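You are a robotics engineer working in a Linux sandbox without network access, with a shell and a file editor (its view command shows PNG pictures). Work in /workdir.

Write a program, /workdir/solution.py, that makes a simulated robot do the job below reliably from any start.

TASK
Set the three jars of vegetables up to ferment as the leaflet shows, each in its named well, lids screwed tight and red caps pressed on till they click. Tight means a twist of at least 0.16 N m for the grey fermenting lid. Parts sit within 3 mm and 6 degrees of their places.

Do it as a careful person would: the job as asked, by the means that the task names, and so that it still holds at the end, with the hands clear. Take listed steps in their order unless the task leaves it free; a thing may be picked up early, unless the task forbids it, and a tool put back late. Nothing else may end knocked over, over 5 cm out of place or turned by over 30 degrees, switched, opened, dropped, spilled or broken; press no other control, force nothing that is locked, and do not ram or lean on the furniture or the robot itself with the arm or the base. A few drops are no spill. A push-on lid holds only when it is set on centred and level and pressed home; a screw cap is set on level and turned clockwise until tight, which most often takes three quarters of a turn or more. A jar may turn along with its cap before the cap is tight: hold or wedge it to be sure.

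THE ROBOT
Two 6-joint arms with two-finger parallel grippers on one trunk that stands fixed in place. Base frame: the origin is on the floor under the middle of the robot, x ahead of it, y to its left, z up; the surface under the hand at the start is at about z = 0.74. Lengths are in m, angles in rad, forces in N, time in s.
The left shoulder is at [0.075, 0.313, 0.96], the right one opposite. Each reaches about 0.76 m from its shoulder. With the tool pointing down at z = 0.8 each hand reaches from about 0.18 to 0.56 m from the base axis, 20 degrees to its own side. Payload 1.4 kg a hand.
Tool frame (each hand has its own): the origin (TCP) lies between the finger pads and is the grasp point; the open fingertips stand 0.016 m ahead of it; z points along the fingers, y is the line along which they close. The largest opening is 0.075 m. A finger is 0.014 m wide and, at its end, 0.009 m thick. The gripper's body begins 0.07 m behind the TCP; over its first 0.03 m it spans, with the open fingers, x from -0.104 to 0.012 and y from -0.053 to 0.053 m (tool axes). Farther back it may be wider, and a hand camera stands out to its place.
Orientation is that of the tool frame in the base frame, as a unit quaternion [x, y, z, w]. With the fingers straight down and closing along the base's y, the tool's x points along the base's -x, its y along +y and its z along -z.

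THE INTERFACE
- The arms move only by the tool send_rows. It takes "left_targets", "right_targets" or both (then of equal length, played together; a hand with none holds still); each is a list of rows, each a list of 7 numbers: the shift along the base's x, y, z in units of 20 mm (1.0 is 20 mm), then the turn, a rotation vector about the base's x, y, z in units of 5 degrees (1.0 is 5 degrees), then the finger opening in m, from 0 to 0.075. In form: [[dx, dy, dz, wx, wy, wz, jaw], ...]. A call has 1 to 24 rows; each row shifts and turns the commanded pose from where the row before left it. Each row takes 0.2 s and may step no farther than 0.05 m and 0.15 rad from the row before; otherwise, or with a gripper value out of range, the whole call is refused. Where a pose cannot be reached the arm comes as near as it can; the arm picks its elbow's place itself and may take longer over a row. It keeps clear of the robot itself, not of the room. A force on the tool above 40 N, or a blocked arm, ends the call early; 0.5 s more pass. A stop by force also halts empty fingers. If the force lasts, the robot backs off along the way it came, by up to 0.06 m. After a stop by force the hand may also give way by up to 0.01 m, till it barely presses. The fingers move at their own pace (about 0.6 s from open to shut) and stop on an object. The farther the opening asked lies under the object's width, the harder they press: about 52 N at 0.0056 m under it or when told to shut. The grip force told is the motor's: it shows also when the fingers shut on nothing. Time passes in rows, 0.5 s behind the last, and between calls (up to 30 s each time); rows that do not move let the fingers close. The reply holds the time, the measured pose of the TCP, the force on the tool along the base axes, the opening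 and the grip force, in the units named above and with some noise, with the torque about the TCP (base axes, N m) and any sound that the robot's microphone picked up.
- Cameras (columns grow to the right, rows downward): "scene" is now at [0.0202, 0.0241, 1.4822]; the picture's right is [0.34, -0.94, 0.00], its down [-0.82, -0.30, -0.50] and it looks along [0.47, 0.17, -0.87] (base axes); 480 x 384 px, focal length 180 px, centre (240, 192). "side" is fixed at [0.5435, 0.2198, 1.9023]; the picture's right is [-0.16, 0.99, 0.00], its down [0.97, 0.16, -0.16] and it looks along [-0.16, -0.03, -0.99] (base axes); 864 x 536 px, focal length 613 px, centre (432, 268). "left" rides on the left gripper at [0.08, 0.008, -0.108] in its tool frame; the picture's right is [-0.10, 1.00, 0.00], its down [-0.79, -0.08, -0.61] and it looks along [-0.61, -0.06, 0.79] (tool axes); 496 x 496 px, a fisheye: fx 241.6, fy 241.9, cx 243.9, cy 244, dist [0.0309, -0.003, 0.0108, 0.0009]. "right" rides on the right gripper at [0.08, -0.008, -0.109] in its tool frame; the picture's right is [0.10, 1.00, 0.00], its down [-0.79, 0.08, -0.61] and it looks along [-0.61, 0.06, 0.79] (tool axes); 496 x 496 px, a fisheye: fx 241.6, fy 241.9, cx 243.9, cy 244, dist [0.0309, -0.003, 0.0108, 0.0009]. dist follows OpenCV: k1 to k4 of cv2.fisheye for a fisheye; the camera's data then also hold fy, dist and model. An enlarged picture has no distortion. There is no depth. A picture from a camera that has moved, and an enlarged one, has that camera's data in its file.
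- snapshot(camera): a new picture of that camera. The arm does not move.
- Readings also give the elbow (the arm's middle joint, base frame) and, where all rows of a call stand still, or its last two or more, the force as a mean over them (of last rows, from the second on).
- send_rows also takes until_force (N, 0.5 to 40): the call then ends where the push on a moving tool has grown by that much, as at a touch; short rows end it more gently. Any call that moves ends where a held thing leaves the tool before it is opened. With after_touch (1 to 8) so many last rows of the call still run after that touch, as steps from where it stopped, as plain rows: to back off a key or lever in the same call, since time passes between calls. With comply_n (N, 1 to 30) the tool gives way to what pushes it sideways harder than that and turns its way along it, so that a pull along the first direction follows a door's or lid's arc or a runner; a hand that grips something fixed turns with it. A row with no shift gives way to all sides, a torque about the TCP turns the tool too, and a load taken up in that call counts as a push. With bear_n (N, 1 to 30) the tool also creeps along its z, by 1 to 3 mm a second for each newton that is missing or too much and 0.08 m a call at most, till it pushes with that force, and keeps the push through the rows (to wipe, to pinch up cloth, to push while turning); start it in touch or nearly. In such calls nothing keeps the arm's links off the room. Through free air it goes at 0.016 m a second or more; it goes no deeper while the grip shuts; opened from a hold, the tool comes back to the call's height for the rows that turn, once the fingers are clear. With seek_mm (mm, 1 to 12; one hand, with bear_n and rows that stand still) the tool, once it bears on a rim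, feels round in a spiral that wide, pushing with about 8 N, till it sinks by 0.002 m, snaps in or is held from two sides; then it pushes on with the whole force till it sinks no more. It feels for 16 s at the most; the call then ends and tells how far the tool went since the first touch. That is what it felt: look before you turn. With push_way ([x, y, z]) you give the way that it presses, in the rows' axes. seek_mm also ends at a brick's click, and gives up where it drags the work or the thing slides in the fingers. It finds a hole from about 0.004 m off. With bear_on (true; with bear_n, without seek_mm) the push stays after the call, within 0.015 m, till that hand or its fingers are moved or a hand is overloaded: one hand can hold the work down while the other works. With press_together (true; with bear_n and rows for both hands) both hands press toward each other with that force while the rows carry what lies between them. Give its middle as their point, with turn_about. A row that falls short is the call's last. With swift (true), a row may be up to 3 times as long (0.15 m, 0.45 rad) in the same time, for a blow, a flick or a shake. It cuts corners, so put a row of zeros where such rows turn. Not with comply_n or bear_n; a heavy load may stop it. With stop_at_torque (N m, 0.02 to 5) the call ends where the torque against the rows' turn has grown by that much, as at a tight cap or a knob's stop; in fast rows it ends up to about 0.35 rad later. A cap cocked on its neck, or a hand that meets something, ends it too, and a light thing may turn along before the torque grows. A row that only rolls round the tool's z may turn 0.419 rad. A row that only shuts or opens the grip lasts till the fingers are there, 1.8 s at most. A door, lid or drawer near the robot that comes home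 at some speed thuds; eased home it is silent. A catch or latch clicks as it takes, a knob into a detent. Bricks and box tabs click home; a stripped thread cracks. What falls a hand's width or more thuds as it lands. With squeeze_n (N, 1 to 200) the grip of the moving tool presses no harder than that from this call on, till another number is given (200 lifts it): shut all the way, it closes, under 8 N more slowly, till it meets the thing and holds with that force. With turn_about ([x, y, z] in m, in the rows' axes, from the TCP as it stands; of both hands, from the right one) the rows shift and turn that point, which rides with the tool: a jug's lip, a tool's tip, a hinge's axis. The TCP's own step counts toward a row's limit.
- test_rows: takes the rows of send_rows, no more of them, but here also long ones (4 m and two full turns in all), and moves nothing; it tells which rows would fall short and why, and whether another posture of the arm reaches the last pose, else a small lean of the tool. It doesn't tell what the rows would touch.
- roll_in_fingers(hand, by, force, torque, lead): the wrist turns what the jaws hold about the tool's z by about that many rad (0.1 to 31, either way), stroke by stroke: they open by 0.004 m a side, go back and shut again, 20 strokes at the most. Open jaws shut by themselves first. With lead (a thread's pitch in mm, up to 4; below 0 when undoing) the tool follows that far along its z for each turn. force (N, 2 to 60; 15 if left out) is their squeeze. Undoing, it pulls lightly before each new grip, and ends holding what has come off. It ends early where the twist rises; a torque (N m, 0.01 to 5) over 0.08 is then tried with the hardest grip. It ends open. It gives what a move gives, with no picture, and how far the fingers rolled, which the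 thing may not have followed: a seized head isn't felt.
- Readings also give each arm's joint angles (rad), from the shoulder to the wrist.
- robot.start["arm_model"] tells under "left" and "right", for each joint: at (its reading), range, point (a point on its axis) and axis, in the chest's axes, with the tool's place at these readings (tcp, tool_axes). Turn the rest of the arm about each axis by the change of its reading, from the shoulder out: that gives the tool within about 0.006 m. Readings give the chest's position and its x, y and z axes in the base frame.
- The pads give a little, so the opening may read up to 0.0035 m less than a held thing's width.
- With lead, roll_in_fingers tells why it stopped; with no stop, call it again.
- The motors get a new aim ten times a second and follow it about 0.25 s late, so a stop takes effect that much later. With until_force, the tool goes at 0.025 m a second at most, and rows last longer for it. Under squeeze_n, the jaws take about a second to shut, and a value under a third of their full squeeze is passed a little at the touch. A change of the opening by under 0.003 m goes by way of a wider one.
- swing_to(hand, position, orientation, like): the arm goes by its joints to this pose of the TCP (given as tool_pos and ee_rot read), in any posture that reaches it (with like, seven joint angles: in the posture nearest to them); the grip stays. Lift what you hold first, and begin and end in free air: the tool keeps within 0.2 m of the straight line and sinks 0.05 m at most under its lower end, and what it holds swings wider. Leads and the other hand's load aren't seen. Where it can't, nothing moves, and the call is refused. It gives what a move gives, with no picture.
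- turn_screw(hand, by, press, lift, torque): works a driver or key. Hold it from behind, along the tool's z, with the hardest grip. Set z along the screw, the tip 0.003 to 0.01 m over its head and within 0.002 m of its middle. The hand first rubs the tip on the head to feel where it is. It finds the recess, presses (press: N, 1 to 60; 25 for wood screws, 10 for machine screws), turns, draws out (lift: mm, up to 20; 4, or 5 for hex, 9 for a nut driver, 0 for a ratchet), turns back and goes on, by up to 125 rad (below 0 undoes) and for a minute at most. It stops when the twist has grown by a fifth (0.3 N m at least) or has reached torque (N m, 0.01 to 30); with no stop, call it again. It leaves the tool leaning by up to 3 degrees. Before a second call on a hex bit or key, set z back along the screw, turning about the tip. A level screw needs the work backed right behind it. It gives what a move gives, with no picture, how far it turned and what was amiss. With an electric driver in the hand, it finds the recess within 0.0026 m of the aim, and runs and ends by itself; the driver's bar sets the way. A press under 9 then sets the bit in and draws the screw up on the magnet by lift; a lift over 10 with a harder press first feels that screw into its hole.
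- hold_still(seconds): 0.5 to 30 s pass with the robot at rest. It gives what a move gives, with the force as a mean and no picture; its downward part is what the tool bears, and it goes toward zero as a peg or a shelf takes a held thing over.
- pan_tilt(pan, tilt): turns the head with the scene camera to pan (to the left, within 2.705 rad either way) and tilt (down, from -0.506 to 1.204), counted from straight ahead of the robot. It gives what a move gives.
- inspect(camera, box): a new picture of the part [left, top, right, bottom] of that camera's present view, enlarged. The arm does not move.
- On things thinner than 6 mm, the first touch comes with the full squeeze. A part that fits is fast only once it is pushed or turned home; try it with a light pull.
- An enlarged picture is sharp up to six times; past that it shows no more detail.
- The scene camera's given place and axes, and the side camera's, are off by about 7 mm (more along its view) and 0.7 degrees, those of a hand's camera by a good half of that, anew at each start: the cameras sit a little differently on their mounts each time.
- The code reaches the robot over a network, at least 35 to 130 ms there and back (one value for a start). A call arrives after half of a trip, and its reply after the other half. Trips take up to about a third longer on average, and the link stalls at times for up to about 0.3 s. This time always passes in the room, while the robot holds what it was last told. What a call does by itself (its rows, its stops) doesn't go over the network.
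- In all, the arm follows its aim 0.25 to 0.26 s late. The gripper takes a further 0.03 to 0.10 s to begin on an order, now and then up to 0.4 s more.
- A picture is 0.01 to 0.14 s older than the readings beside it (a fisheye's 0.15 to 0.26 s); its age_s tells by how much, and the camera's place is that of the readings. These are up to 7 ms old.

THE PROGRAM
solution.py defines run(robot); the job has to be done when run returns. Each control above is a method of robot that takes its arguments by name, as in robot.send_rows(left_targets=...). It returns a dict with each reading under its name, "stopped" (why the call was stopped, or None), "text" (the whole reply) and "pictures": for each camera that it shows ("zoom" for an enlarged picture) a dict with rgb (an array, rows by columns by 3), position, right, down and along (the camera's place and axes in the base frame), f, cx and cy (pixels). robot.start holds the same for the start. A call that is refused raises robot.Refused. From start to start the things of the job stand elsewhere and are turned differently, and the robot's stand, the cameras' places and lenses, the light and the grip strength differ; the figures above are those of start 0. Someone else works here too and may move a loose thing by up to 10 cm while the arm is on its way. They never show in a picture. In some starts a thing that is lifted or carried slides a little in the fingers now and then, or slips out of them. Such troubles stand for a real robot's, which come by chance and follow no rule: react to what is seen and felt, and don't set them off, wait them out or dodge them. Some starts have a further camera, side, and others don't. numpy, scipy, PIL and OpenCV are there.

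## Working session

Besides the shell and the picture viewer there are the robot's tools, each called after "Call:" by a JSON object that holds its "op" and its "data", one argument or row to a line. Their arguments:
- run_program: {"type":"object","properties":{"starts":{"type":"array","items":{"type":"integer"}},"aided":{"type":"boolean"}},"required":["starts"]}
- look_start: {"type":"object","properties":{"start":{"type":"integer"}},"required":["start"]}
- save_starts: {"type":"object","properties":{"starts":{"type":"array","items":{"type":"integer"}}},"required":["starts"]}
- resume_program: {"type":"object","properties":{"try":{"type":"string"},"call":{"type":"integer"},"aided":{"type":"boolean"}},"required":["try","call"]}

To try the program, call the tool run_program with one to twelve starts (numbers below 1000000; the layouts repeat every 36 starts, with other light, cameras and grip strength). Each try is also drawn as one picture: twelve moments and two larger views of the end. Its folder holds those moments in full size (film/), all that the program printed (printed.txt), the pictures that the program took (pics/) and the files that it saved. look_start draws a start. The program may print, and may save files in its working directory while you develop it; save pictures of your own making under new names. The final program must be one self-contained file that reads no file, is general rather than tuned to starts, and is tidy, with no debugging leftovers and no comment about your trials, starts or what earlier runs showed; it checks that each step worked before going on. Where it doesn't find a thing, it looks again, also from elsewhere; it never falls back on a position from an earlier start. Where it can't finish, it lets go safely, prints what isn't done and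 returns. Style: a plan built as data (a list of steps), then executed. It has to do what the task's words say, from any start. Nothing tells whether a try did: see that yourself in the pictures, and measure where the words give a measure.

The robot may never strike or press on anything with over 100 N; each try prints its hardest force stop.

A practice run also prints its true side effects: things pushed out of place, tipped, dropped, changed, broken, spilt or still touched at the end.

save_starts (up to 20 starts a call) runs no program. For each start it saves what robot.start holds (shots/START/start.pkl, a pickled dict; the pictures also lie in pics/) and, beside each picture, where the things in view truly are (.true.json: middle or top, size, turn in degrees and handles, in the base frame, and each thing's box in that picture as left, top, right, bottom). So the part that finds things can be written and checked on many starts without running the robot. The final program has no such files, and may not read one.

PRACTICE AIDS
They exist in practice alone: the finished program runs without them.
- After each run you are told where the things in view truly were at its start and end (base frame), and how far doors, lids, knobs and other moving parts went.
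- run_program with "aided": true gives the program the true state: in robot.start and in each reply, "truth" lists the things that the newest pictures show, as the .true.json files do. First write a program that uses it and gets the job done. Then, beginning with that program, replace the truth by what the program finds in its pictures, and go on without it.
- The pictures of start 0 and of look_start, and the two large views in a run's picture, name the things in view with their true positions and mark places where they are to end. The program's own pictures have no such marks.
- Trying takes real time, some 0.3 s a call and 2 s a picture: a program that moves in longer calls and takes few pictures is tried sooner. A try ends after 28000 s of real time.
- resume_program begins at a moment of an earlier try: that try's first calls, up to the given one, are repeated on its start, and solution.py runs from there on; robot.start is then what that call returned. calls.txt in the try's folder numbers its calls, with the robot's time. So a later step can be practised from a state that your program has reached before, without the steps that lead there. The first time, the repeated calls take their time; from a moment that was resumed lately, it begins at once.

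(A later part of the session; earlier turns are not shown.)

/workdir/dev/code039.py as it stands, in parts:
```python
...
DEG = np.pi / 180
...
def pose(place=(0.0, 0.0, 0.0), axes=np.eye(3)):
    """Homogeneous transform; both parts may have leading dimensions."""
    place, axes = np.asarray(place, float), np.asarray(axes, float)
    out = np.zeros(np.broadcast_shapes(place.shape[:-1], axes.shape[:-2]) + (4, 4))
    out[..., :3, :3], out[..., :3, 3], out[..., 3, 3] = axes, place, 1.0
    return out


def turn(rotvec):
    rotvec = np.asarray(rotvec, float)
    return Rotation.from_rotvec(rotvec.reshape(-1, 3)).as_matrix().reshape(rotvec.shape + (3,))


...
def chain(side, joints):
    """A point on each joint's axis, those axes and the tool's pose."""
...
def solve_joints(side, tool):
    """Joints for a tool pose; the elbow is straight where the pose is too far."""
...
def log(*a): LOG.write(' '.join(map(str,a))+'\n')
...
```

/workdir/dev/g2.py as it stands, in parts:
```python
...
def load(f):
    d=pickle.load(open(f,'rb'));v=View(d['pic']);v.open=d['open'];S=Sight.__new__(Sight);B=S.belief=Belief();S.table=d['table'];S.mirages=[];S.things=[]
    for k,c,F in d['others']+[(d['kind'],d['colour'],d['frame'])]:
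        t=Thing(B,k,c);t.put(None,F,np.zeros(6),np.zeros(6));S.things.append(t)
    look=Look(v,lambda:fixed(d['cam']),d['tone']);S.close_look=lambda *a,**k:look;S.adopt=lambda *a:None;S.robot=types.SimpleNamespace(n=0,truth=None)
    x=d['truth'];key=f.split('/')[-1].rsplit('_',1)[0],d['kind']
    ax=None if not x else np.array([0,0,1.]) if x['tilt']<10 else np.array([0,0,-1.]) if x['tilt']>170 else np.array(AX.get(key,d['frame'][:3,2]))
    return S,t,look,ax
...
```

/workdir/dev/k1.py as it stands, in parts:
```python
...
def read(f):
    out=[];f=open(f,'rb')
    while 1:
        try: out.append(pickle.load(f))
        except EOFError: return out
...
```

```bash
cd /workdir/dev && sed -n 76,300p src/60_planner.py
```

```text
# At the end of its reach, the arm takes a part high up and with the very tips, just to bring it nearer.
FAR_GRIPS = [replace(PARTS[kind], **{"short": 0.005, "tilts": tuple(np.arange(40, 81, 1.5)), **grip}) for kind, grip in (
    ("jar", {"grasp": 0.078}), ("weight", {}), ("lid", {"width": 0.022, "grasp": 0.024}), ("float", {}), ("cap", {}),
    ("airlock", {"grasp": 0.067, "short": 0.006, "tilts": tuple(np.arange(50, 76, 0.75))}),
    ("airlock", {"grasp": 0.052, "short": -0.005, "slack": 0.03, "askew": (36, -36)}))]
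# If the part lies, the arm takes it by the nearer end.
FOOT_FIRST, TOP_FIRST = tuple(range(110, 161, 3)), tuple(range(-70, -19, 3))
END_GRIPS = [replace(PARTS[kind], **{"endwise": True, "slack": 0.05, "askew": (0, 15, -15, 30, -30), **grip}) for kind, grip in (
    ("airlock", {"tilts": FOOT_FIRST, "grasp": 0.005, "width": 0.008, "slack": 0.015, "rolls": tuple(range(-48, 49, 12))}),
    ("airlock", {"tilts": TOP_FIRST, "grasp": 0.058}),
    ("float", {"tilts": FOOT_FIRST, "grasp": 0.012}), ("float", {"tilts": TOP_FIRST, "grasp": 0.018}))]
# Beyond that, it presses on a low part this far short of its axis and this high, and draws it along.
DRAG_POINTS = {"weight": (0.013, 0.0113), "lid": (0.021, 0.0153), "float": (0.0, 0.03), "cap": (0.011, 0.012)}
DRAG_PRESS = 3.0
LOW_GRIPS = {kind: replace(PARTS[kind], low=True, slack=0.013, tilts=(*range(-175, -69, 7), *range(70, 176, 7)), **grip)
             for kind, grip in (("jar", {"grasp": 0.03}), ("weight", {"width": 0.041, "grasp": 0.005}), ("lid", {"grasp": 0.007}),
                                ("airlock", {"grasp": 0.028}), ("float", {"grasp": 0.007}), ("cap", {"grasp": 0.0035}))}
HAND = Shape(0.0, bodies=((45, -30, 17), (112, -215, -30)))
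STANDOFF = 0.09        # from where a hand reaches for what the other one holds
THREAD_PITCH, TURN_STEP = 0.003, 0.09
TIGHT_TWIST = 0.3      # as read, with the wrist's own friction in it
WEDGING_PRESS = 30.0   # keeps a jar from turning with its lid
BEST_TILT = 14 * DEG


def tilt_and_heading(tool):
    """What pointing() would need to give these tool axes."""
    return np.arctan2(-tool[2, 0], -tool[2, 2]), np.arctan2(-tool[0, 1], tool[1, 1])


def is_far(thing):
    return min(norm((thing.middle - foot)[:2]) for foot in ARM_FOOT.values()) > 0.67


@dataclass
class Move:
    """One carrying of a part: by which arm, held how, and to which pose on the table, if not home."""
    cost: float
    arm: Arm
    thing: Thing
    part: Part
    grasp: np.ndarray
    place: np.ndarray = None


class Planner:
    """Chooses grasps and ways that reach and keep clear of all that is known."""

    FAR = 0.06

    def __init__(self, sight):
        self.sight, self.grudges = sight, []

    def obstacles(self, *but):
        return [(thing.shape, frame) for thing, frame in self.sight.placed()
                if thing not in but and thing.kind != "well" and not thing.in_hand()]

    def obstacles_later(self, thing):
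        """What will stand in the way when it is a thing's turn."""
        kinds = list(PARTS)[:list(PARTS).index(thing.kind) + 1]
        obstacles = self.obstacles(thing, *(other for kind in kinds[:-1] for other in self.sight.all(kind)))
        for well in self.sight.all("well"):
            frames = {"well": well.frame}
            for kind in kinds:
                frames[kind] = raised(frames[PARTS[kind].onto], PARTS[kind].seat)
                obstacles.append((SHAPES[kind], frames[kind]))
        return obstacles

    def gaps(self, arm, joints, opening, obstacles, load=None, press=0.0):
        """The least room round hand, arm and load at each of these joints; the robot must be clear of the command, too."""
        links, tool = arm.links_at(joints)
        balls, sizes = hand_balls(opening)
        load = np.zeros((0, 3)) if load is None else load
        centres = np.r_[balls, load]
        commands = [joints, joints + arm.straining(joints, press)] if press else [joints]
        from_robot = room_from_robot(arm.side, carry(chain(arm.side, np.array(commands))[2], centres)).min(0) - 0.005
        motor = links[:, 4] + 0.06 * chain(arm.side, joints)[1][:, 4]
        forearm = np.linspace(links[:, 3], links[:, 2], 7, axis=1)
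        centres = np.concatenate([carry(tool, centres), motor[:, None], forearm], 1)
        radii = np.r_[sizes, np.zeros(len(load)), np.full(8, 0.037)]
        at_tips = np.r_[balls[:, 2] > 0, np.zeros(len(load) + 8)]
        far_edge = self.sight.table[np.argsort(self.sight.table[:, 0])[2:]]
        wall = np.interp(centres[..., 1], *far_edge[np.argsort(far_edge[:, 1])].T[::-1]) + 0.01 - centres[..., 0]
        over = centres[..., 2] - TABLE_Z - radii
        room = np.minimum(over + 0.008 * at_tips * (over > 0), wall - radii).clip(None, self.FAR)
        room[:, :-8] = np.minimum(room[:, :-8], from_robot - radii[:-8])
        for shape, frame in obstacles:
            hull = carry(frame, hull_of(shape))
            low, high = hull.min(0) - self.FAR, hull.max(0) + self.FAR
            near = (centres[..., 2] < high[2]) & (abs(centres[..., 0] - (low[0] + high[0]) / 2) < (high[0] - low[0]) / 2) \
                & (abs(centres[..., 1] - (low[1] + high[1]) / 2) < (high[1] - low[1]) / 2)
            distance = shape_distance(shape, carry(inverse(frame), centres[near])) - radii[np.nonzero(near)[1]]
            room[near] = np.minimum(room[near], distance)
        return room.min(1)

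    def costs(self, arm, tools, heights, opening, obstacles, fold=0.0, press=0.0, backed=raised):
        """What it costs to have the tool at these poses and these heights over them; inf where it can't.

        An arm whose elbow folds by less than fold is unsteady.
        """
        joints = arm.joints_for(backed(tools[..., None, :, :], heights))
        room = joint_room(joints).min(-1)
        cost = 6 * (0.15 - room).clip(0) + 0.12 * abs(joints[..., 0, 4:]).sum(-1)
        cost += 10 * (fold + FOREARM_BEND - joints[..., 0, 2]).clip(0) ** 2
        if press:
            cost += 6 * (0.03 - joint_room(joints[..., 0, :] + arm.straining(joints[..., 0, :], press))).clip(0)
        for side, tool in self.grudges:
            apart = norm((tools - tool)[..., :3, :] * [[1.3, 1.3, 1.3, 30], [1.3, 1.3, 1.3, 30], [1.3, 1.3, 1.3, 0]], axis=(-2, -1))
            cost += 2.0 * np.exp(-apart ** 2) * (side == arm.side)
        cost[room < 0] = np.inf
        able = np.isfinite(cost)
        if able.any():
            gap = self.gaps(arm, joints[able].reshape(-1, 6), opening, obstacles, press=press).reshape(-1, len(heights)).min(1)
            cost[able] += np.where(gap > 1.5 * MM, 1.5 * (1 - gap / 0.012).clip(0) ** 2, np.inf)
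        return cost

    @staticmethod
    def headings(arm, frame, rolls=(0,)):
        """Headings round a part, in its frame, from which the fingers close about level."""
        if abs(frame[2, 2]) < 0.94:
            return np.arctan2(frame[2, 1], frame[2, 0]) + np.radians(grid([0, 180], rolls).sum(1))
        away = frame[:3, :3].T @ (frame[:3, 3] - ARM_FOOT[arm.side]) * frame[2, 2]
        return np.arctan2(away[1], away[0]) + np.radians([0, 7, -7, *range(15, 136, 15), *range(-15, -136, -15)])

    def grasps(self, arm, thing, frame, part=None, tilts=None, obstacles=None):
        """For each tilt, the cost and the grasp that are best to take a thing from this pose or leave it there."""
        part = part or PARTS[thing.kind]
        tilts, askew = (np.radians(part.tilts), np.radians(part.askew)) if tilts is None else (tilts, np.zeros(1))
        heading, askew = grid(self.headings(arm, frame, part.rolls), askew).T
        grasps, heights = part.held_at(heading, tilts[:, None], askew), np.linspace(0, part.hover, 3)
        obstacles = (obstacles or self.obstacles(thing)) + [(thing.shape, frame)] * part.endwise
        cost = self.costs(arm, frame @ grasps, heights, part.opening, obstacles, 0.65, backed=part.backed)
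        cost += 2 * abs((frame @ grasps)[..., 2, 1]) + 4 * askew ** 2
        best = np.arange(len(tilts)), cost.argmin(1)
        leans = np.arcsin(np.clip(-(frame @ grasps[best])[:, 2, 0], -1, 1))
        return cost[best] + ((leans - BEST_TILT) / (70 * DEG)) ** 2, grasps[best]

    def fittings(self, arm, thing, base, tilts=None):
        """For each tilt, the cost and the grasp that are best to fit a part onto its base."""
        part = PARTS[thing.kind]
        tilts = np.radians(part.tilts) if tilts is None else tilts
        grasps = part.held_at(self.headings(arm, base.frame)[None], tilts[:, None])
        low = max(part.release, part.mouth - part.grasp + 0.014)
        heights = np.array([low, (low + part.mouth) / 2 + 0.012, part.mouth + 0.025])
        opening = min(part.width + 0.012, WIDE_OPEN)
        cost = self.costs(arm, base.frame @ grasps, heights, opening, self.obstacles(thing), 1.0, part.press)
        best = np.arange(len(tilts)), cost.argmin(1)
        return cost[best] + ((tilts - BEST_TILT) / part.leeway) ** 2, grasps[best]

    def ease(self, arm, joints, lid):
        """How far a hand on a lid is from a joint's end, a stretched elbow or a neighbour; it is steady above zero."""
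        room = np.minimum(joint_room(joints), joint_room(joints + arm.straining(joints, WEDGING_PRESS)) + 0.03)
        gaps = self.gaps(arm, joints, WIDE_OPEN, self.obstacles(lid), press=WEDGING_PRESS)
        return np.min([3 * (room - 0.08), joints[:, 2] - FOREARM_BEND - 0.65, 100 * (gaps - 0.003)], 0)

    def stroke(self, arm, lid):
        """The grasp from which the hand can turn a lid the farthest clockwise, and the least ease on that way."""
        away = lid.frame[:3, 3] - ARM_FOOT[arm.side]
        headings = np.arctan2(away[1], away[0]) - span(100 * DEG, 10 * DEG)
        tilts = np.radians([8, 14, 20, 26, 32, 38, 44])
        grasps = PARTS["lid"].held_at(headings[None], tilts[:, None])
        ease = self.ease(arm, arm.joints_for(pose(lid.frame[:3, 3]) @ grasps).reshape(-1, 6), lid).reshape(len(tilts), -1)
        level = min(max(ease[:, first:first + 7].min(1).max() for first in range(len(headings) - 6)), 0.0)
        if level < -0.35:
            raise Trouble("there is no room to turn the lid")
        widths = np.stack([(ease[:, first:] >= level).cumprod(1).sum(1) for first in range(len(headings))], 1)
        merit = widths * (1 - abs(tilts[:, None] - BEST_TILT))
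        return grasps.reshape(-1, 4, 4)[merit.argmax()], level

    def free_spots(self, thing, taker, giver, obstacles, tilt=0.0):
        """Free spots of the table, those first that the taker and the giver, leaning so, reach most easily."""
        spots = self.sight.table_points(0.015, 0.05)
        away = [(spots - ARM_FOOT[arm.side]) * [1, 1, 0] for arm in (taker, giver)]
        before = spots - 0.15 * unit(away[1]) + (0.08 * np.cos(tilt) - 0.03) * UP
        room, camera_room = np.min([shape_distance(shape, carry(inverse(frame), np.r_[spots + 0.01 * UP, before]))
                                    for shape, frame in obstacles], 0).reshape(2, -1)
        room -= thing.shape.bodies[-1][0] * MM
        cost = 25 * (0.07 - room).clip(0) + 6 * (abs(norm(away[0], axis=1) - 0.41) - 0.07).clip(0)
        cost += 3 * (abs(norm(away[1], axis=1) - 0.4 - 0.15 * tilt) - 0.08).clip(0)
        cost += 60 * (0.035 - camera_room).clip(0) * (tilt > 0.7)
        cost += 10 * (0.28 - spots[:, 0]).clip(0) + 0.5 * norm(spots - thing.middle, axis=1)
        chosen = []
        for index in np.argsort(cost):
            if room[index] > 0.022 and len(chosen) < 8 and all(norm(spots[index] - spot) > 0.05 for spot in chosen):
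                chosen.append(spots[index])
        return chosen

    def relays(self, giver, thing, part, picks, taker, onward=0.0, later=()):
        """Moves that take a thing, with these costs and grasps, to spots where the taker can get it."""
        easiest = picks[1][picks[0].argmin()]
        if any(part.askew):
            yield Move(picks[0].min() + 4, giver, thing, part, easiest)
            return
        tilt = tilt_and_heading(easiest)[0]
        for spot in self.free_spots(thing, taker, giver, self.obstacles(thing) + list(later), tilt):
            again = (self.grasps(taker, thing, pose(spot), obstacles=later)[0] + onward).min()
            there = picks[0] + self.grasps(giver, thing, pose(spot), part)[0]
            yield Move(there.min() + again, giver, thing, part, picks[1][there.argmin()], pose(spot))

    @staticmethod
    def takeovers(holding, part):
        """Grasps that take a part from a hand that holds it so, and what their closeness to that hand costs."""
        usual = PARTS[part.kind]
        grasps = usual.held_at(*grid(np.arange(0, 360, 30) * DEG, np.array([0, 15, 30]) * DEG).T)
        (held, radii), (coming, _) = hand_balls(part.opening), hand_balls(usual.opening)
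        coming = carry(raised(grasps[:, None], np.array([0, 0.012, 0.03])), coming)
        gaps = (norm(coming[..., None, :] - carry(holding, held), axis=-1) - radii - radii[:, None]).min((1, 2, 3))
        return np.where(gaps > 2 * MM, 3 * (1 - gaps / 0.012).clip(0) ** 2, np.inf), grasps

    def meeting(self, giver, taker):
        """A pose in the air for the part that the giver holds, and the grasp with which the taker gets it there."""
        holding, obstacles = inverse(giver.held.frame) @ giver.frame, self.obstacles()
        closeness, grasps = self.takeovers(holding, giver.part)
        toward = np.sign(ARM_FOOT[taker.side][1]) * np.radians([60, 90, 120, 150])
        heading, tilt, twirl = grid(toward, np.radians([30, 60, 90, 120]), np.arange(0, 360, 30) * DEG).T
        axes = spin(heading) @ pose(axes=turn(tilt[:, None] * [0, 1, 0])) @ spin(twirl)
        frames = (pose(grid([0.3, 0.38], [-0.1, 0, 0.1], [0.94, 1.0, 1.07]))[:, None] @ axes).reshape(-1, 4, 4)
        giving = joint_room(giver.joints_for(frames @ holding))
        frames, giving = frames[giving > 0.1], giving[giving > 0.1]
        ways = raised(grasps[:, None], np.array([0, STANDOFF]))
        room = np.minimum(joint_room(taker.joints_for(frames[:, None, None] @ ways)).min(-1), giving[:, None])
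        which, way = np.unravel_index(np.argsort(closeness - 3 * room, axis=None)[:400], room.shape)
        cost = closeness[way] + self.costs(giver, frames[which] @ holding, np.array([-0.03, 0]), giver.part.opening, obstacles, 0.8)
        cost += self.costs(taker, frames[which, None] @ ways[way], np.array([-0.03, 0]), WIDE_OPEN, obstacles, 0.8).mean(1)
        if not np.isfinite(cost).any():
```

```bash
cd /workdir/dev && sed -n 300,460p src/60_planner.py; cat > w16.py <<'E'
from rp import *
np.set_printoptions(linewidth=200,suppress=True)
A=Arm;SC=A.SAG_CHANGE[:9]
def slopes(side,j):
    points,axes,tool=chain(side,j);return np.concatenate([np.cross(axes,tool[:3,3]-points),axes],-1),tool
def aim_joints(side,aim,sag): return solve_joints(side,pose(-sag[6:9])@aim@pose(axes=turn(-sag[9:])))-sag[:6]
def sim(rec,E0,Eb,Ew,clip=0.03):
    out=[];st={}
    for r in rec:
        side=r[1]
        if side not in st: st[side]=[np.zeros(12),np.diag(np.r_[4*SC**2,[E0**2]*3]),np.eye(4),np.zeros(3)]
        sag,cov,E,off=st[side]
        if r[0]=='sync':
            _,_,n,aim,j,old=r
            want=aim_joints(side,aim,np.r_[old,0,0,0]);mine=pose(sag[6:9])@chain(side,want+sag[:6])[2]@pose(axes=turn(sag[9:]))
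            st[side][2]=pose(axes=aim[:3,:3].T@mine[:3,:3]);st[side][3]=mine[:3,3]-aim[:3,3]
            cov+=np.diag(np.r_[np.zeros(6),[(Eb*0.15)**2]*3,[Eb**2]*3]);continue
        _,_,n,aim,j,miss,moved,way,old=r
        aim2=pose(off)@aim@E
        m=miss+aim_joints(side,aim2,sag)-aim_joints(side,aim,np.r_[old,0,0,0])
        J,tool=slopes(side,j);P=np.linalg.pinv(J.T);ps=P[:,:3]
        S=np.c_[np.eye(6),ps,P[:,3:]@tool[:3,:3]]
        noise=ps@ps.T*A.JITTER**2+np.diag((0.4*A.FRICTION+~moved)**2)
        cov+=np.diag(np.r_[SC**2,[Ew**2]*3])*min(0.03+way,1.0)
        g=cov@S.T@np.linalg.inv(S@cov@S.T+noise);sag+=g@m.clip(-clip,clip);cov-=g@S@cov
        e=J.T@(m*moved);out.append((n,norm(e[:3])*1000,np.degrees(norm(e[3:])),way))
    return np.array(out),{k:np.degrees(v[0][9:]).round(1) for k,v in st.items()}
for run in ['381','382','389','375','380','385']:
    rec=pickle.load(open(f'/tmp/sag_039_start{run}.pkl','rb'));print(run,'syncs',[(r[1][0],r[2]) for r in rec if r[0]=='sync'])
    for E0,Eb,Ew,c in [(0,0,0,.03),(0,2,0,.03),(0,4,0,.03),(1,3,0,.03),(2,3,0.05,.03),(2,3,0.05,.06)]:
        o,E=sim(rec,E0*DEG,Eb*DEG,Ew*DEG,c);print('  ',E0,Eb,Ew,c,'mm',np.percentile(o[:,1],[50,90,97]).round(1),'deg',np.percentile(o[:,2],[50,90,97]).round(2),E)
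E
python w16.py
```

```text
        if not np.isfinite(cost).any():
            raise Trouble(f"the hands cannot meet round the {giver.held.kind}")
        return frames[which[cost.argmin()]], grasps[way[cost.argmin()]]

    def rescue(self, arm, thing):
        """The move that takes a fallen part up by its foot, for the other hand to take it over."""
        part = LOW_GRIPS[thing.kind]
        cost, grasps = self.grasps(arm, thing, thing.frame, part)
        cost += [self.takeovers(grasp, part)[0].min() if np.isfinite(able) else 0 for able, grasp in zip(cost, grasps)]
        return Move(cost.min() + 3, arm, thing, part, grasps[cost.argmin()])

    def drag(self, arm, thing):
        """The move that draws a part nearer under the shut fingertips of a hand on its side; one that lies, lengthwise."""
        frame, obstacles = thing.frame, self.obstacles(thing)
        outward = spin(np.arctan2(*(thing.middle - ARM_FOOT[arm.side])[1::-1]))
        if lean(frame) < 1:
            short, height = DRAG_POINTS[thing.kind]
            touch = pose(frame[:3, 3]) @ outward @ pose([-short, 0, height + 0.008])
            angles = np.arange(-50, 51, 25) * DEG
        else:
            radius, bottom, top = np.array(thing.shape.bodies[-1]) * MM
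            touch = pose(carry(frame, (bottom + top) / 2 * UP) + (radius + 0.008) * UP) @ outward
            along = (inverse(outward) @ frame)[:2, 2]
            angles = [np.arctan2(*(along * np.sign(along[0]))[::-1])]
        heading, tilt, roll = grid(np.arange(-32, 33, 8), np.arange(46, 79, 2), [-90, -75, -60, -45, 45, 60, 75, 90]).T * DEG
        tools = touch @ pose(axes=pointing(heading, tilt)) @ spin(roll) @ pose(-GRASP_POINT)
        cost = self.costs(arm, tools, np.array([-0.006, 0.02, 0.04]), 0.0, obstacles, 0.8)
        tools, cost = tools[np.argsort(cost)[:60]], np.sort(cost)[:60]
        length, angle = grid([0.03, 0.05, 0.07], angles).T
        ways = carry(outward, -length[:, None] * np.c_[np.cos(angle), np.sin(angle), 0 * angle])
        stages = np.linspace(ways / 5, ways, 5, axis=1)
        swept = carry(frame, hull_of(thing.shape)) + stages[:, :, None]
        room = np.min([shape_distance(shape, carry(inverse(at), swept)).min(2) for shape, at in obstacles], 0)
        ends = np.where(room.min(1) > 0.004, 40 * (0.035 - room[:, -1]).clip(0) + abs(angle), np.inf)
        ends += 30 * (norm((thing.middle + ways - ARM_FOOT[arm.side])[:, :2], axis=1) - 0.63).clip(0)
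        on_the_way = self.costs(arm, pose(stages)[:, :, None] @ tools, np.array([-0.006, 0.04]), 0.0, obstacles)
        cost = cost + ends[:, None] + on_the_way.max(1)
        way, tool = np.unravel_index(cost.argmin(), cost.shape)
        part = replace(PARTS[thing.kind], grasp=thing.shape.height, drags=True)
        return Move(cost.min() + 4, arm, thing, part, inverse(frame) @ tools[tool], pose(ways[way]) @ frame)

    def drags(self, things):
        """The moves that draw those of these things nearer which are far from both arms."""
        return [self.drag(arm, thing) for thing in things for arm in self.sight.arms.values()
                if is_far(thing) and (thing.kind in DRAG_POINTS if lean(thing.frame) < 1 else thing.kind in ("airlock", "float"))
                and lean(thing.frame) < 1.75]

    def picks(self, thing, obstacles=None):
        """For each arm and each grip that may suit a thing: the costs and the grasps to take it."""
        found, part = {}, PARTS[thing.kind]
        for arm in self.sight.arms.values() if lean(thing.frame) < 1.75 else ():
            found[arm, thing, part] = self.grasps(arm, thing, thing.frame, part, None, obstacles)
            for grip in FAR_GRIPS if lean(thing.frame) < 1 else END_GRIPS:
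                if grip.kind == thing.kind and found[arm, thing, part][0].min() > 2.0:
                    cost, grasps = self.grasps(arm, thing, thing.frame, grip, None, obstacles)
                    found[arm, thing, grip] = cost + 0.7, grasps
        return found

    def clearings(self, thing):
        """The moves that take away a loose part which keeps the hands from a thing."""
        loose = [other for other in self.sight.things if other.is_loose()]
        for (arm, _, grip), (cost, grasps) in self.picks(thing, self.obstacles(*loose)).items():
            tool = thing.frame @ grasps[[cost.argmin()]]
            for other in loose if np.isfinite(cost.min()) else ():
                if other is not thing and np.isinf(self.costs(arm, tool, np.zeros(1), grip.opening, [(other.shape, other.frame)])):
                    for way, pick in self.picks(other).items():
                        yield from self.relays(*way, pick, self.sight.arms["left"], cost.min() + 4)

    def best_move(self, things, base):
        """The easiest next move toward having one of these like things on the base."""
        arms, part = list(self.sight.arms.values()), PARTS[things[0].kind]
        fits = {arm: self.fittings(arm, things[0], base) for arm in arms}
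        taker = min(arms, key=lambda arm: fits[arm][0].min())
        if things[0].parent is base:
            cost, grasps = fits[taker]
            return Move(cost.min(), taker, things[0], part, grasps[cost.argmin()])
        picks = {way: pick for thing in things for way, pick in self.picks(thing).items()}
        moves = [self.rescue(arm, thing) for thing in things for arm in arms if lean(thing.frame) > 1]
        for (arm, thing, grip), (cost, grasps) in picks.items():
            if grip is part:
                both = cost + fits[arm][0]
                moves.append(Move(both.min(), arm, thing, part, grasps[both.argmin()]))
        onward = fits[taker][0] + 1.0 + 0.6 * (part.kind == "airlock")
        for way, pick in sorted(picks.items(), key=lambda entry: entry[1][0].min()):
            if pick[0].min() + onward.min() < min(move.cost for move in moves):
                moves += self.relays(*way, pick, taker, onward)
        if min(move.cost for move in moves) > 5:
            moves += self.drags(things)
        if min(move.cost for move in moves) == np.inf:
            moves += [move for thing in things for move in self.clearings(thing)]
        return min(moves, key=lambda move: move.cost)

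    def way_out(self, thing):
        """A move that takes a thing from where it is far off or the growing stacks would hem it in, if it needs one."""
        arms, later = list(self.sight.arms.values()), self.obstacles_later(thing)
        places = pose(0.009 * np.array(ring(1, 0, 4))) @ thing.frame
        hemmed, place = max(((min(self.grasps(arm, thing, place, obstacles=later)[0].min() for arm in arms), place)
                             for place in places), key=lambda entry: entry[0])
        now = min(self.grasps(arm, thing, place)[0].min() for arm in arms)
        if hemmed < 1.6 or now + 0.8 >= hemmed and not is_far(thing):
            return None
        moves = [move for way, pick in self.picks(thing).items() if pick[0].min() < hemmed - 0.8
                 for move in self.relays(*way, pick, self.sight.arms["left"], later=later)]
        if min((move.cost for move in moves), default=np.inf) > 5:
            moves += self.drags([thing])
        return min((move for move in moves if move.cost < hemmed), key=lambda move: move.cost, default=None)

    def viewpoint(self, point, arms):
        """One of these arms and a pose of its tool from which the hand's camera looks down on a point of the table."""
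        best = np.inf, None, None
        for arm in arms:
            tilts = np.radians([15, 25, 5, 35, 45, -5, -15])
            tools = pose(point, pointing(self.headings(arm, pose(point))[None], tilts[:, None])) @ pose(-0.2 * UP)
            cost = self.costs(arm, tools, np.array([-0.02, 0.0]), WIDE_OPEN, self.obstacles(), 0.5) + abs(tilts[:, None] - BEST_TILT)
            best = min(best, (cost.min(), arm, tools.reshape(-1, 4, 4)[cost.argmin()]), key=lambda choice: choice[0])
        return best[1:]

    def route(self, arm, goal, tolerance=0.016):
        """Corners of a way to these joints that keeps clear, rising and drawing in as needed."""
        obstacles, opening, load = self.obstacles(), max(arm.opening, arm.jaw), None
        for other in self.sight.arms.values():
            if other is not arm and not other.parked:
                obstacles += [(HAND, other.frame)] + ([(other.held.shape, other.held.frame)] if other.held else [])
        if arm.held:
            load = carry(inverse(arm.frame) @ arm.held.frame, hull_of(arm.held.shape))
        ends = np.array([arm.joints, goal])
        end_gaps = self.gaps(arm, ends, opening, obstacles, load)
        end_tools = arm.links_at(ends)[1]
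        wanted = 0.022 + (0.0 if arm.side in self.sight.aimed else 0.03)

        def lack(start, end):
            joints = np.linspace(start, end, int(abs(end - start).max() / 0.035) + 3)
            tools = arm.links_at(joints)[1]
            gone = norm(tools[:, None, :3, 3] - end_tools[:, :3, 3], axis=2)
            need = np.minimum((end_gaps - 0.002 + 0.2 * gone).min(1), wanted)
            spill = 0.0
            if arm.held and arm.held.kind == "jar":
                seat = inverse(arm.frame) @ arm.held.frame
                spill = 0.1 * (lean(tools @ seat).max() - lean(end_tools @ seat).max() - 0.2)
            return max((need - self.gaps(arm, joints, opening, obstacles, load)).max(), spill, 0.0)

        def lifts(end, tool):
            inward = unit((ARM_FOOT[arm.side] - tool[:3, 3]) * [1, 1, 0])
            steps = grid([0.03, 0.06, 0.1, 0.14, 0.19], [0, 0.05, 0.1, 0.17]) @ np.array([UP, inward])
            joints = arm.joints_for(pose(steps) @ tool)
            able = joint_room(joints) > 0.02
            return [(0.0, 0.0, end)] + [(lack(end, lift), norm(step), lift) for lift, step in zip(joints[able], steps[able])]

        pairs = itertools.product(*(lifts(end, tool) for end, tool in zip(ends, end_tools)))
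        best = np.inf, None
        for up, down in sorted(pairs, key=lambda pair: 50 * max(pair[0][0], pair[1][0]) + pair[0][1] + pair[1][1]):
            if max(up[0], down[0]) < best[0]:
                best = min(best, (max(up[0], down[0], lack(up[2], down[2])), [up[2], down[2], goal]), key=lambda way: way[0])
            if best[0] < 0.001:
                break
        if best[0] > tolerance:
            raise Hindered(f"the {arm.side} arm finds no clear way")
        return best[1]


381 syncs [('l', 85), ('l', 92), ('l', 99), ('l', 396)]
   0 0 0 0.03 mm [ 2.3 11.4 19.9] deg [0.36 2.35 3.96] {'left': array([0., 0., 0.]), 'right': array([0., 0., 0.])}
   0 2 0 0.03 mm [1.6 3.9 6.6] deg [0.26 0.65 1.32] {'left': array([ 0.6,  4.4, -0.4]), 'right': array([0., 0., 0.])}
   0 4 0 0.03 mm [1.6 3.9 6.6] deg [0.26 0.64 1.32] {'left': array([ 0.6,  4.5, -1.2]), 'right': array([0., 0., 0.])}
   1 3 0 0.03 mm [1.6 3.9 6.7] deg [0.26 0.65 1.33] {'left': array([ 0.6,  4.5, -0.9]), 'right': array([-0. , -0.1,  0. ])}
   2 3 0.05 0.03 mm [1.6 3.9 6.7] deg [0.26 0.66 1.33] {'left': array([ 0.4,  4.4, -0.9]), 'right': array([-0. , -0.1,  0. ])}
   2 3 0.05 0.06 mm [1.6 4.  7. ] deg [0.26 0.67 1.45] {'left': array([ 0.3,  4.4, -1.1]), 'right': array([-0. , -0.1,  0. ])}
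382 syncs [('l', 121)]
   0 0 0 0.03 mm [1.7 3.5 4.4] deg [0.29 0.75 1.03] {'left': array([0., 0., 0.]), 'right': array([0., 0., 0.])}
   0 2 0 0.03 mm [1.7 3.3 4.4] deg [0.29 0.71 0.96] {'left': array([ 0.1, -0.5,  0.2]), 'right': array([0., 0., 0.])}
   0 4 0 0.03 mm [1.7 3.4 4.4] deg [0.29 0.71 0.96] {'left': array([ 0.1, -0.5,  0.2]), 'right': array([0., 0., 0.])}
   1 3 0 0.03 mm [1.7 3.3 4.5] deg [0.29 0.68 0.97] {'left': array([ 0.1, -0.5,  0.2]), 'right': array([ 0.1,  0.3, -0. ])}
   2 3 0.05 0.03 mm [1.7 3.4 4.4] deg [0.29 0.68 0.97] {'left': array([ 0.1, -0.6,  0.3]), 'right': array([0.1, 0.3, 0. ])}
   2 3 0.05 0.06 mm [1.7 3.4 4.5] deg [0.29 0.68 0.97] {'left': array([ 0.1, -0.6,  0.3]), 'right': array([0.1, 0.3, 0. ])}
389 syncs [('l', 32)]
   0 0 0 0.03 mm [1.5 3.3 4.6] deg [0.27 0.73 1.12] {'left': array([0., 0., 0.]), 'right': array([0., 0., 0.])}
   0 2 0 0.03 mm [1.4 2.9 4.3] deg [0.25 0.63 0.93] {'left': array([ 0.4, -0.6,  0.5]), 'right': array([0., 0., 0.])}
   0 4 0 0.03 mm [1.4 2.9 4.3] deg [0.25 0.63 0.93] {'left': array([ 0.4, -0.6,  0.6]), 'right': array([0., 0., 0.])}
   1 3 0 0.03 mm [1.3 2.8 4.3] deg [0.26 0.64 0.92] {'left': array([ 0.4, -0.6,  0.5]), 'right': array([-0.2, -0.2, -0. ])}
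   2 3 0.05 0.03 mm [1.3 2.8 4.3] deg [0.25 0.64 0.92] {'left': array([ 0.5, -0.6,  0.5]), 'right': array([-0.2, -0.3, -0. ])}
   2 3 0.05 0.06 mm [1.3 2.8 4.3] deg [0.25 0.64 0.92] {'left': array([ 0.5, -0.6,  0.5]), 'right': array([-0.2, -0.3, -0. ])}
375 syncs [('l', 32)]
   0 0 0 0.03 mm [1.8 3.8 6.1] deg [0.32 0.8  1.23] {'left': array([0., 0., 0.]), 'right': array([0., 0., 0.])}
   0 2 0 0.03 mm [1.7 3.6 5.3] deg [0.29 0.73 1.24] {'left': array([-0.2, -0.5, -0. ]), 'right': array([0., 0., 0.])}
   0 4 0 0.03 mm [1.7 3.6 5.3] deg [0.29 0.73 1.24] {'left': array([-0.2, -0.5, -0. ]), 'right': array([0., 0., 0.])}
   1 3 0 0.03 mm [1.7 3.8 5.6] deg [0.29 0.73 1.25] {'left': array([-0.2, -0.5, -0.1]), 'right': array([-0.2, -0.2,  0.2])}
   2 3 0.05 0.03 mm [1.7 3.8 5.7] deg [0.29 0.72 1.25] {'left': array([-0.2, -0.6, -0.1]), 'right': array([-0.2, -0.2,  0.2])}
   2 3 0.05 0.06 mm [1.7 3.8 5.7] deg [0.29 0.72 1.25] {'left': array([-0.2, -0.6, -0.1]), 'right': array([-0.2, -0.3,  0.2])}
380 syncs []
   0 0 0 0.03 mm [1.2 2.6 3.7] deg [0.25 0.61 0.78] {'left': array([0., 0., 0.]), 'right': array([0., 0., 0.])}
   0 2 0 0.03 mm [1.2 2.6 3.7] deg [0.25 0.61 0.78] {'left': array([0., 0., 0.]), 'right': array([0., 0., 0.])}
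   0 4 0 0.03 mm [1.2 2.6 3.7] deg [0.25 0.61 0.78] {'left': array([0., 0., 0.]), 'right': array([0., 0., 0.])}
   1 3 0 0.03 mm [1.2 2.6 3.7] deg [0.25 0.61 0.78] {'left': array([-0.1, -0.1, -0. ]), 'right': array([-0., -0., -0.])}
   2 3 0.05 0.03 mm [1.2 2.6 3.6] deg [0.25 0.61 0.78] {'left': array([-0.2, -0.1, -0. ]), 'right': array([-0., -0., -0.])}
   2 3 0.05 0.06 mm [1.2 2.6 3.6] deg [0.25 0.61 0.78] {'left': array([-0.2, -0.1, -0. ]), 'right': array([-0., -0., -0.])}
385 syncs []
   0 0 0 0.03 mm [1.4 3.3 5. ] deg [0.24 0.72 1.03] {'left': array([0., 0., 0.]), 'right': array([0., 0., 0.])}
   0 2 0 0.03 mm [1.4 3.3 5. ] deg [0.24 0.72 1.03] {'left': array([0., 0., 0.]), 'right': array([0., 0., 0.])}
   0 4 0 0.03 mm [1.4 3.3 5. ] deg [0.24 0.72 1.03] {'left': array([0., 0., 0.]), 'right': array([0., 0., 0.])}
   1 3 0 0.03 mm [1.4 3.2 4.9] deg [0.24 0.72 1.03] {'left': array([-0.1, -0.1, -0.2]), 'right': array([-0. , -0. , -0.1])}
   2 3 0.05 0.03 mm [1.4 3.1 4.9] deg [0.24 0.72 1.03] {'left': array([-0.1, -0. , -0.2]), 'right': array([-0. , -0. , -0.1])}
   2 3 0.05 0.06 mm [1.4 3.1 4.9] deg [0.24 0.72 1.03] {'left': array([-0.1, -0. , -0.2]), 'right': array([-0. , -0. , -0.1])}
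```

```bash
cd /workdir/dev && python - <<'E'
import glob,re,collections,numpy as np
M=collections.defaultdict(list)
for d in sorted(glob.glob('/workdir/runs/03[1-469]_start*')):
    L=open(d+'/log.txt').read().splitlines();kind=None;state=0
    for l in L:
        if l.startswith('PICK'): kind=l.split()[1];state=0
        if l.startswith('  grip'): state=1 if '(0.0,)' in l and kind else 0
        if state and l.startswith('  look'):
            if state==2:
                m=re.findall(kind[:3]+r':([0-9.]+|none|NO\w*|[A-Za-z]+)',l)
                if m: M[kind].append((float(m[-1]) if m[-1][0].isdigit() else -1,d[-12:]+'@'+l.split()[1]))
                state=0;kind=None
            else: state=2
for k,v in M.items():
    s=np.array([x[0] for x in v]);print(k,len(s),np.percentile(s,[1,3,10,50]).round(2),sorted(v)[:7])
E
```

```text
jar 184 [-1.    0.54  0.61  0.8 ] [(-1, '/033_start58@166'), (-1, '/033_start58@341'), (-1, '039_start381@80'), (0.51, '/032_start12@96'), (0.53, '/033_start51@33'), (0.54, '/031_start18@31'), (0.55, '/033_start48@74')]
weight 167 [0.7  0.73 0.81 0.87] [(0.69, '/032_start22@276'), (0.7, '/031_start22@177'), (0.7, '/032_start19@183'), (0.7, '/036_start22@168'), (0.73, '/034_start27@124'), (0.73, '039_start379@175'), (0.75, '/033_start22@185')]
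lid 184 [0.72 0.76 0.82 0.89] [(0.6, '/032_start12@74'), (0.71, '039_start372@270'), (0.72, '/036_start81@420'), (0.73, '/033_start48@329'), (0.75, '/036_start81@440'), (0.76, '/036_start81@333'), (0.77, '/033_start45@318')]
airlock 212 [-1.    0.52  0.67  0.82] [(-1, '/036_start22@424'), (-1, '/036_start22@77'), (-1, '/036_start94@71'), (-1, '036_start117@80'), (-1, '036_start130@64'), (-1, '039_start382@79'), (0.5, '/031_start19@377')]
float 180 [0.71 0.73 0.78 0.91] [(0.63, '/033_start61@339'), (0.71, '/032_start12@487'), (0.71, '/032_start19@494'), (0.72, '/033_start22@584'), (0.73, '/032_start19@468'), (0.73, '/032_start21@485'), (0.74, '/031_start19@407')]
cap 196 [0.85 0.86 0.91 0.96] [(0.73, '039_start369@753'), (0.8, '039_start369@797'), (0.85, '/031_start18@507'), (0.85, '/032_start21@560'), (0.85, '/036_start45@71'), (0.86, '/031_start21@576'), (0.86, '/032_start20@520')]
```

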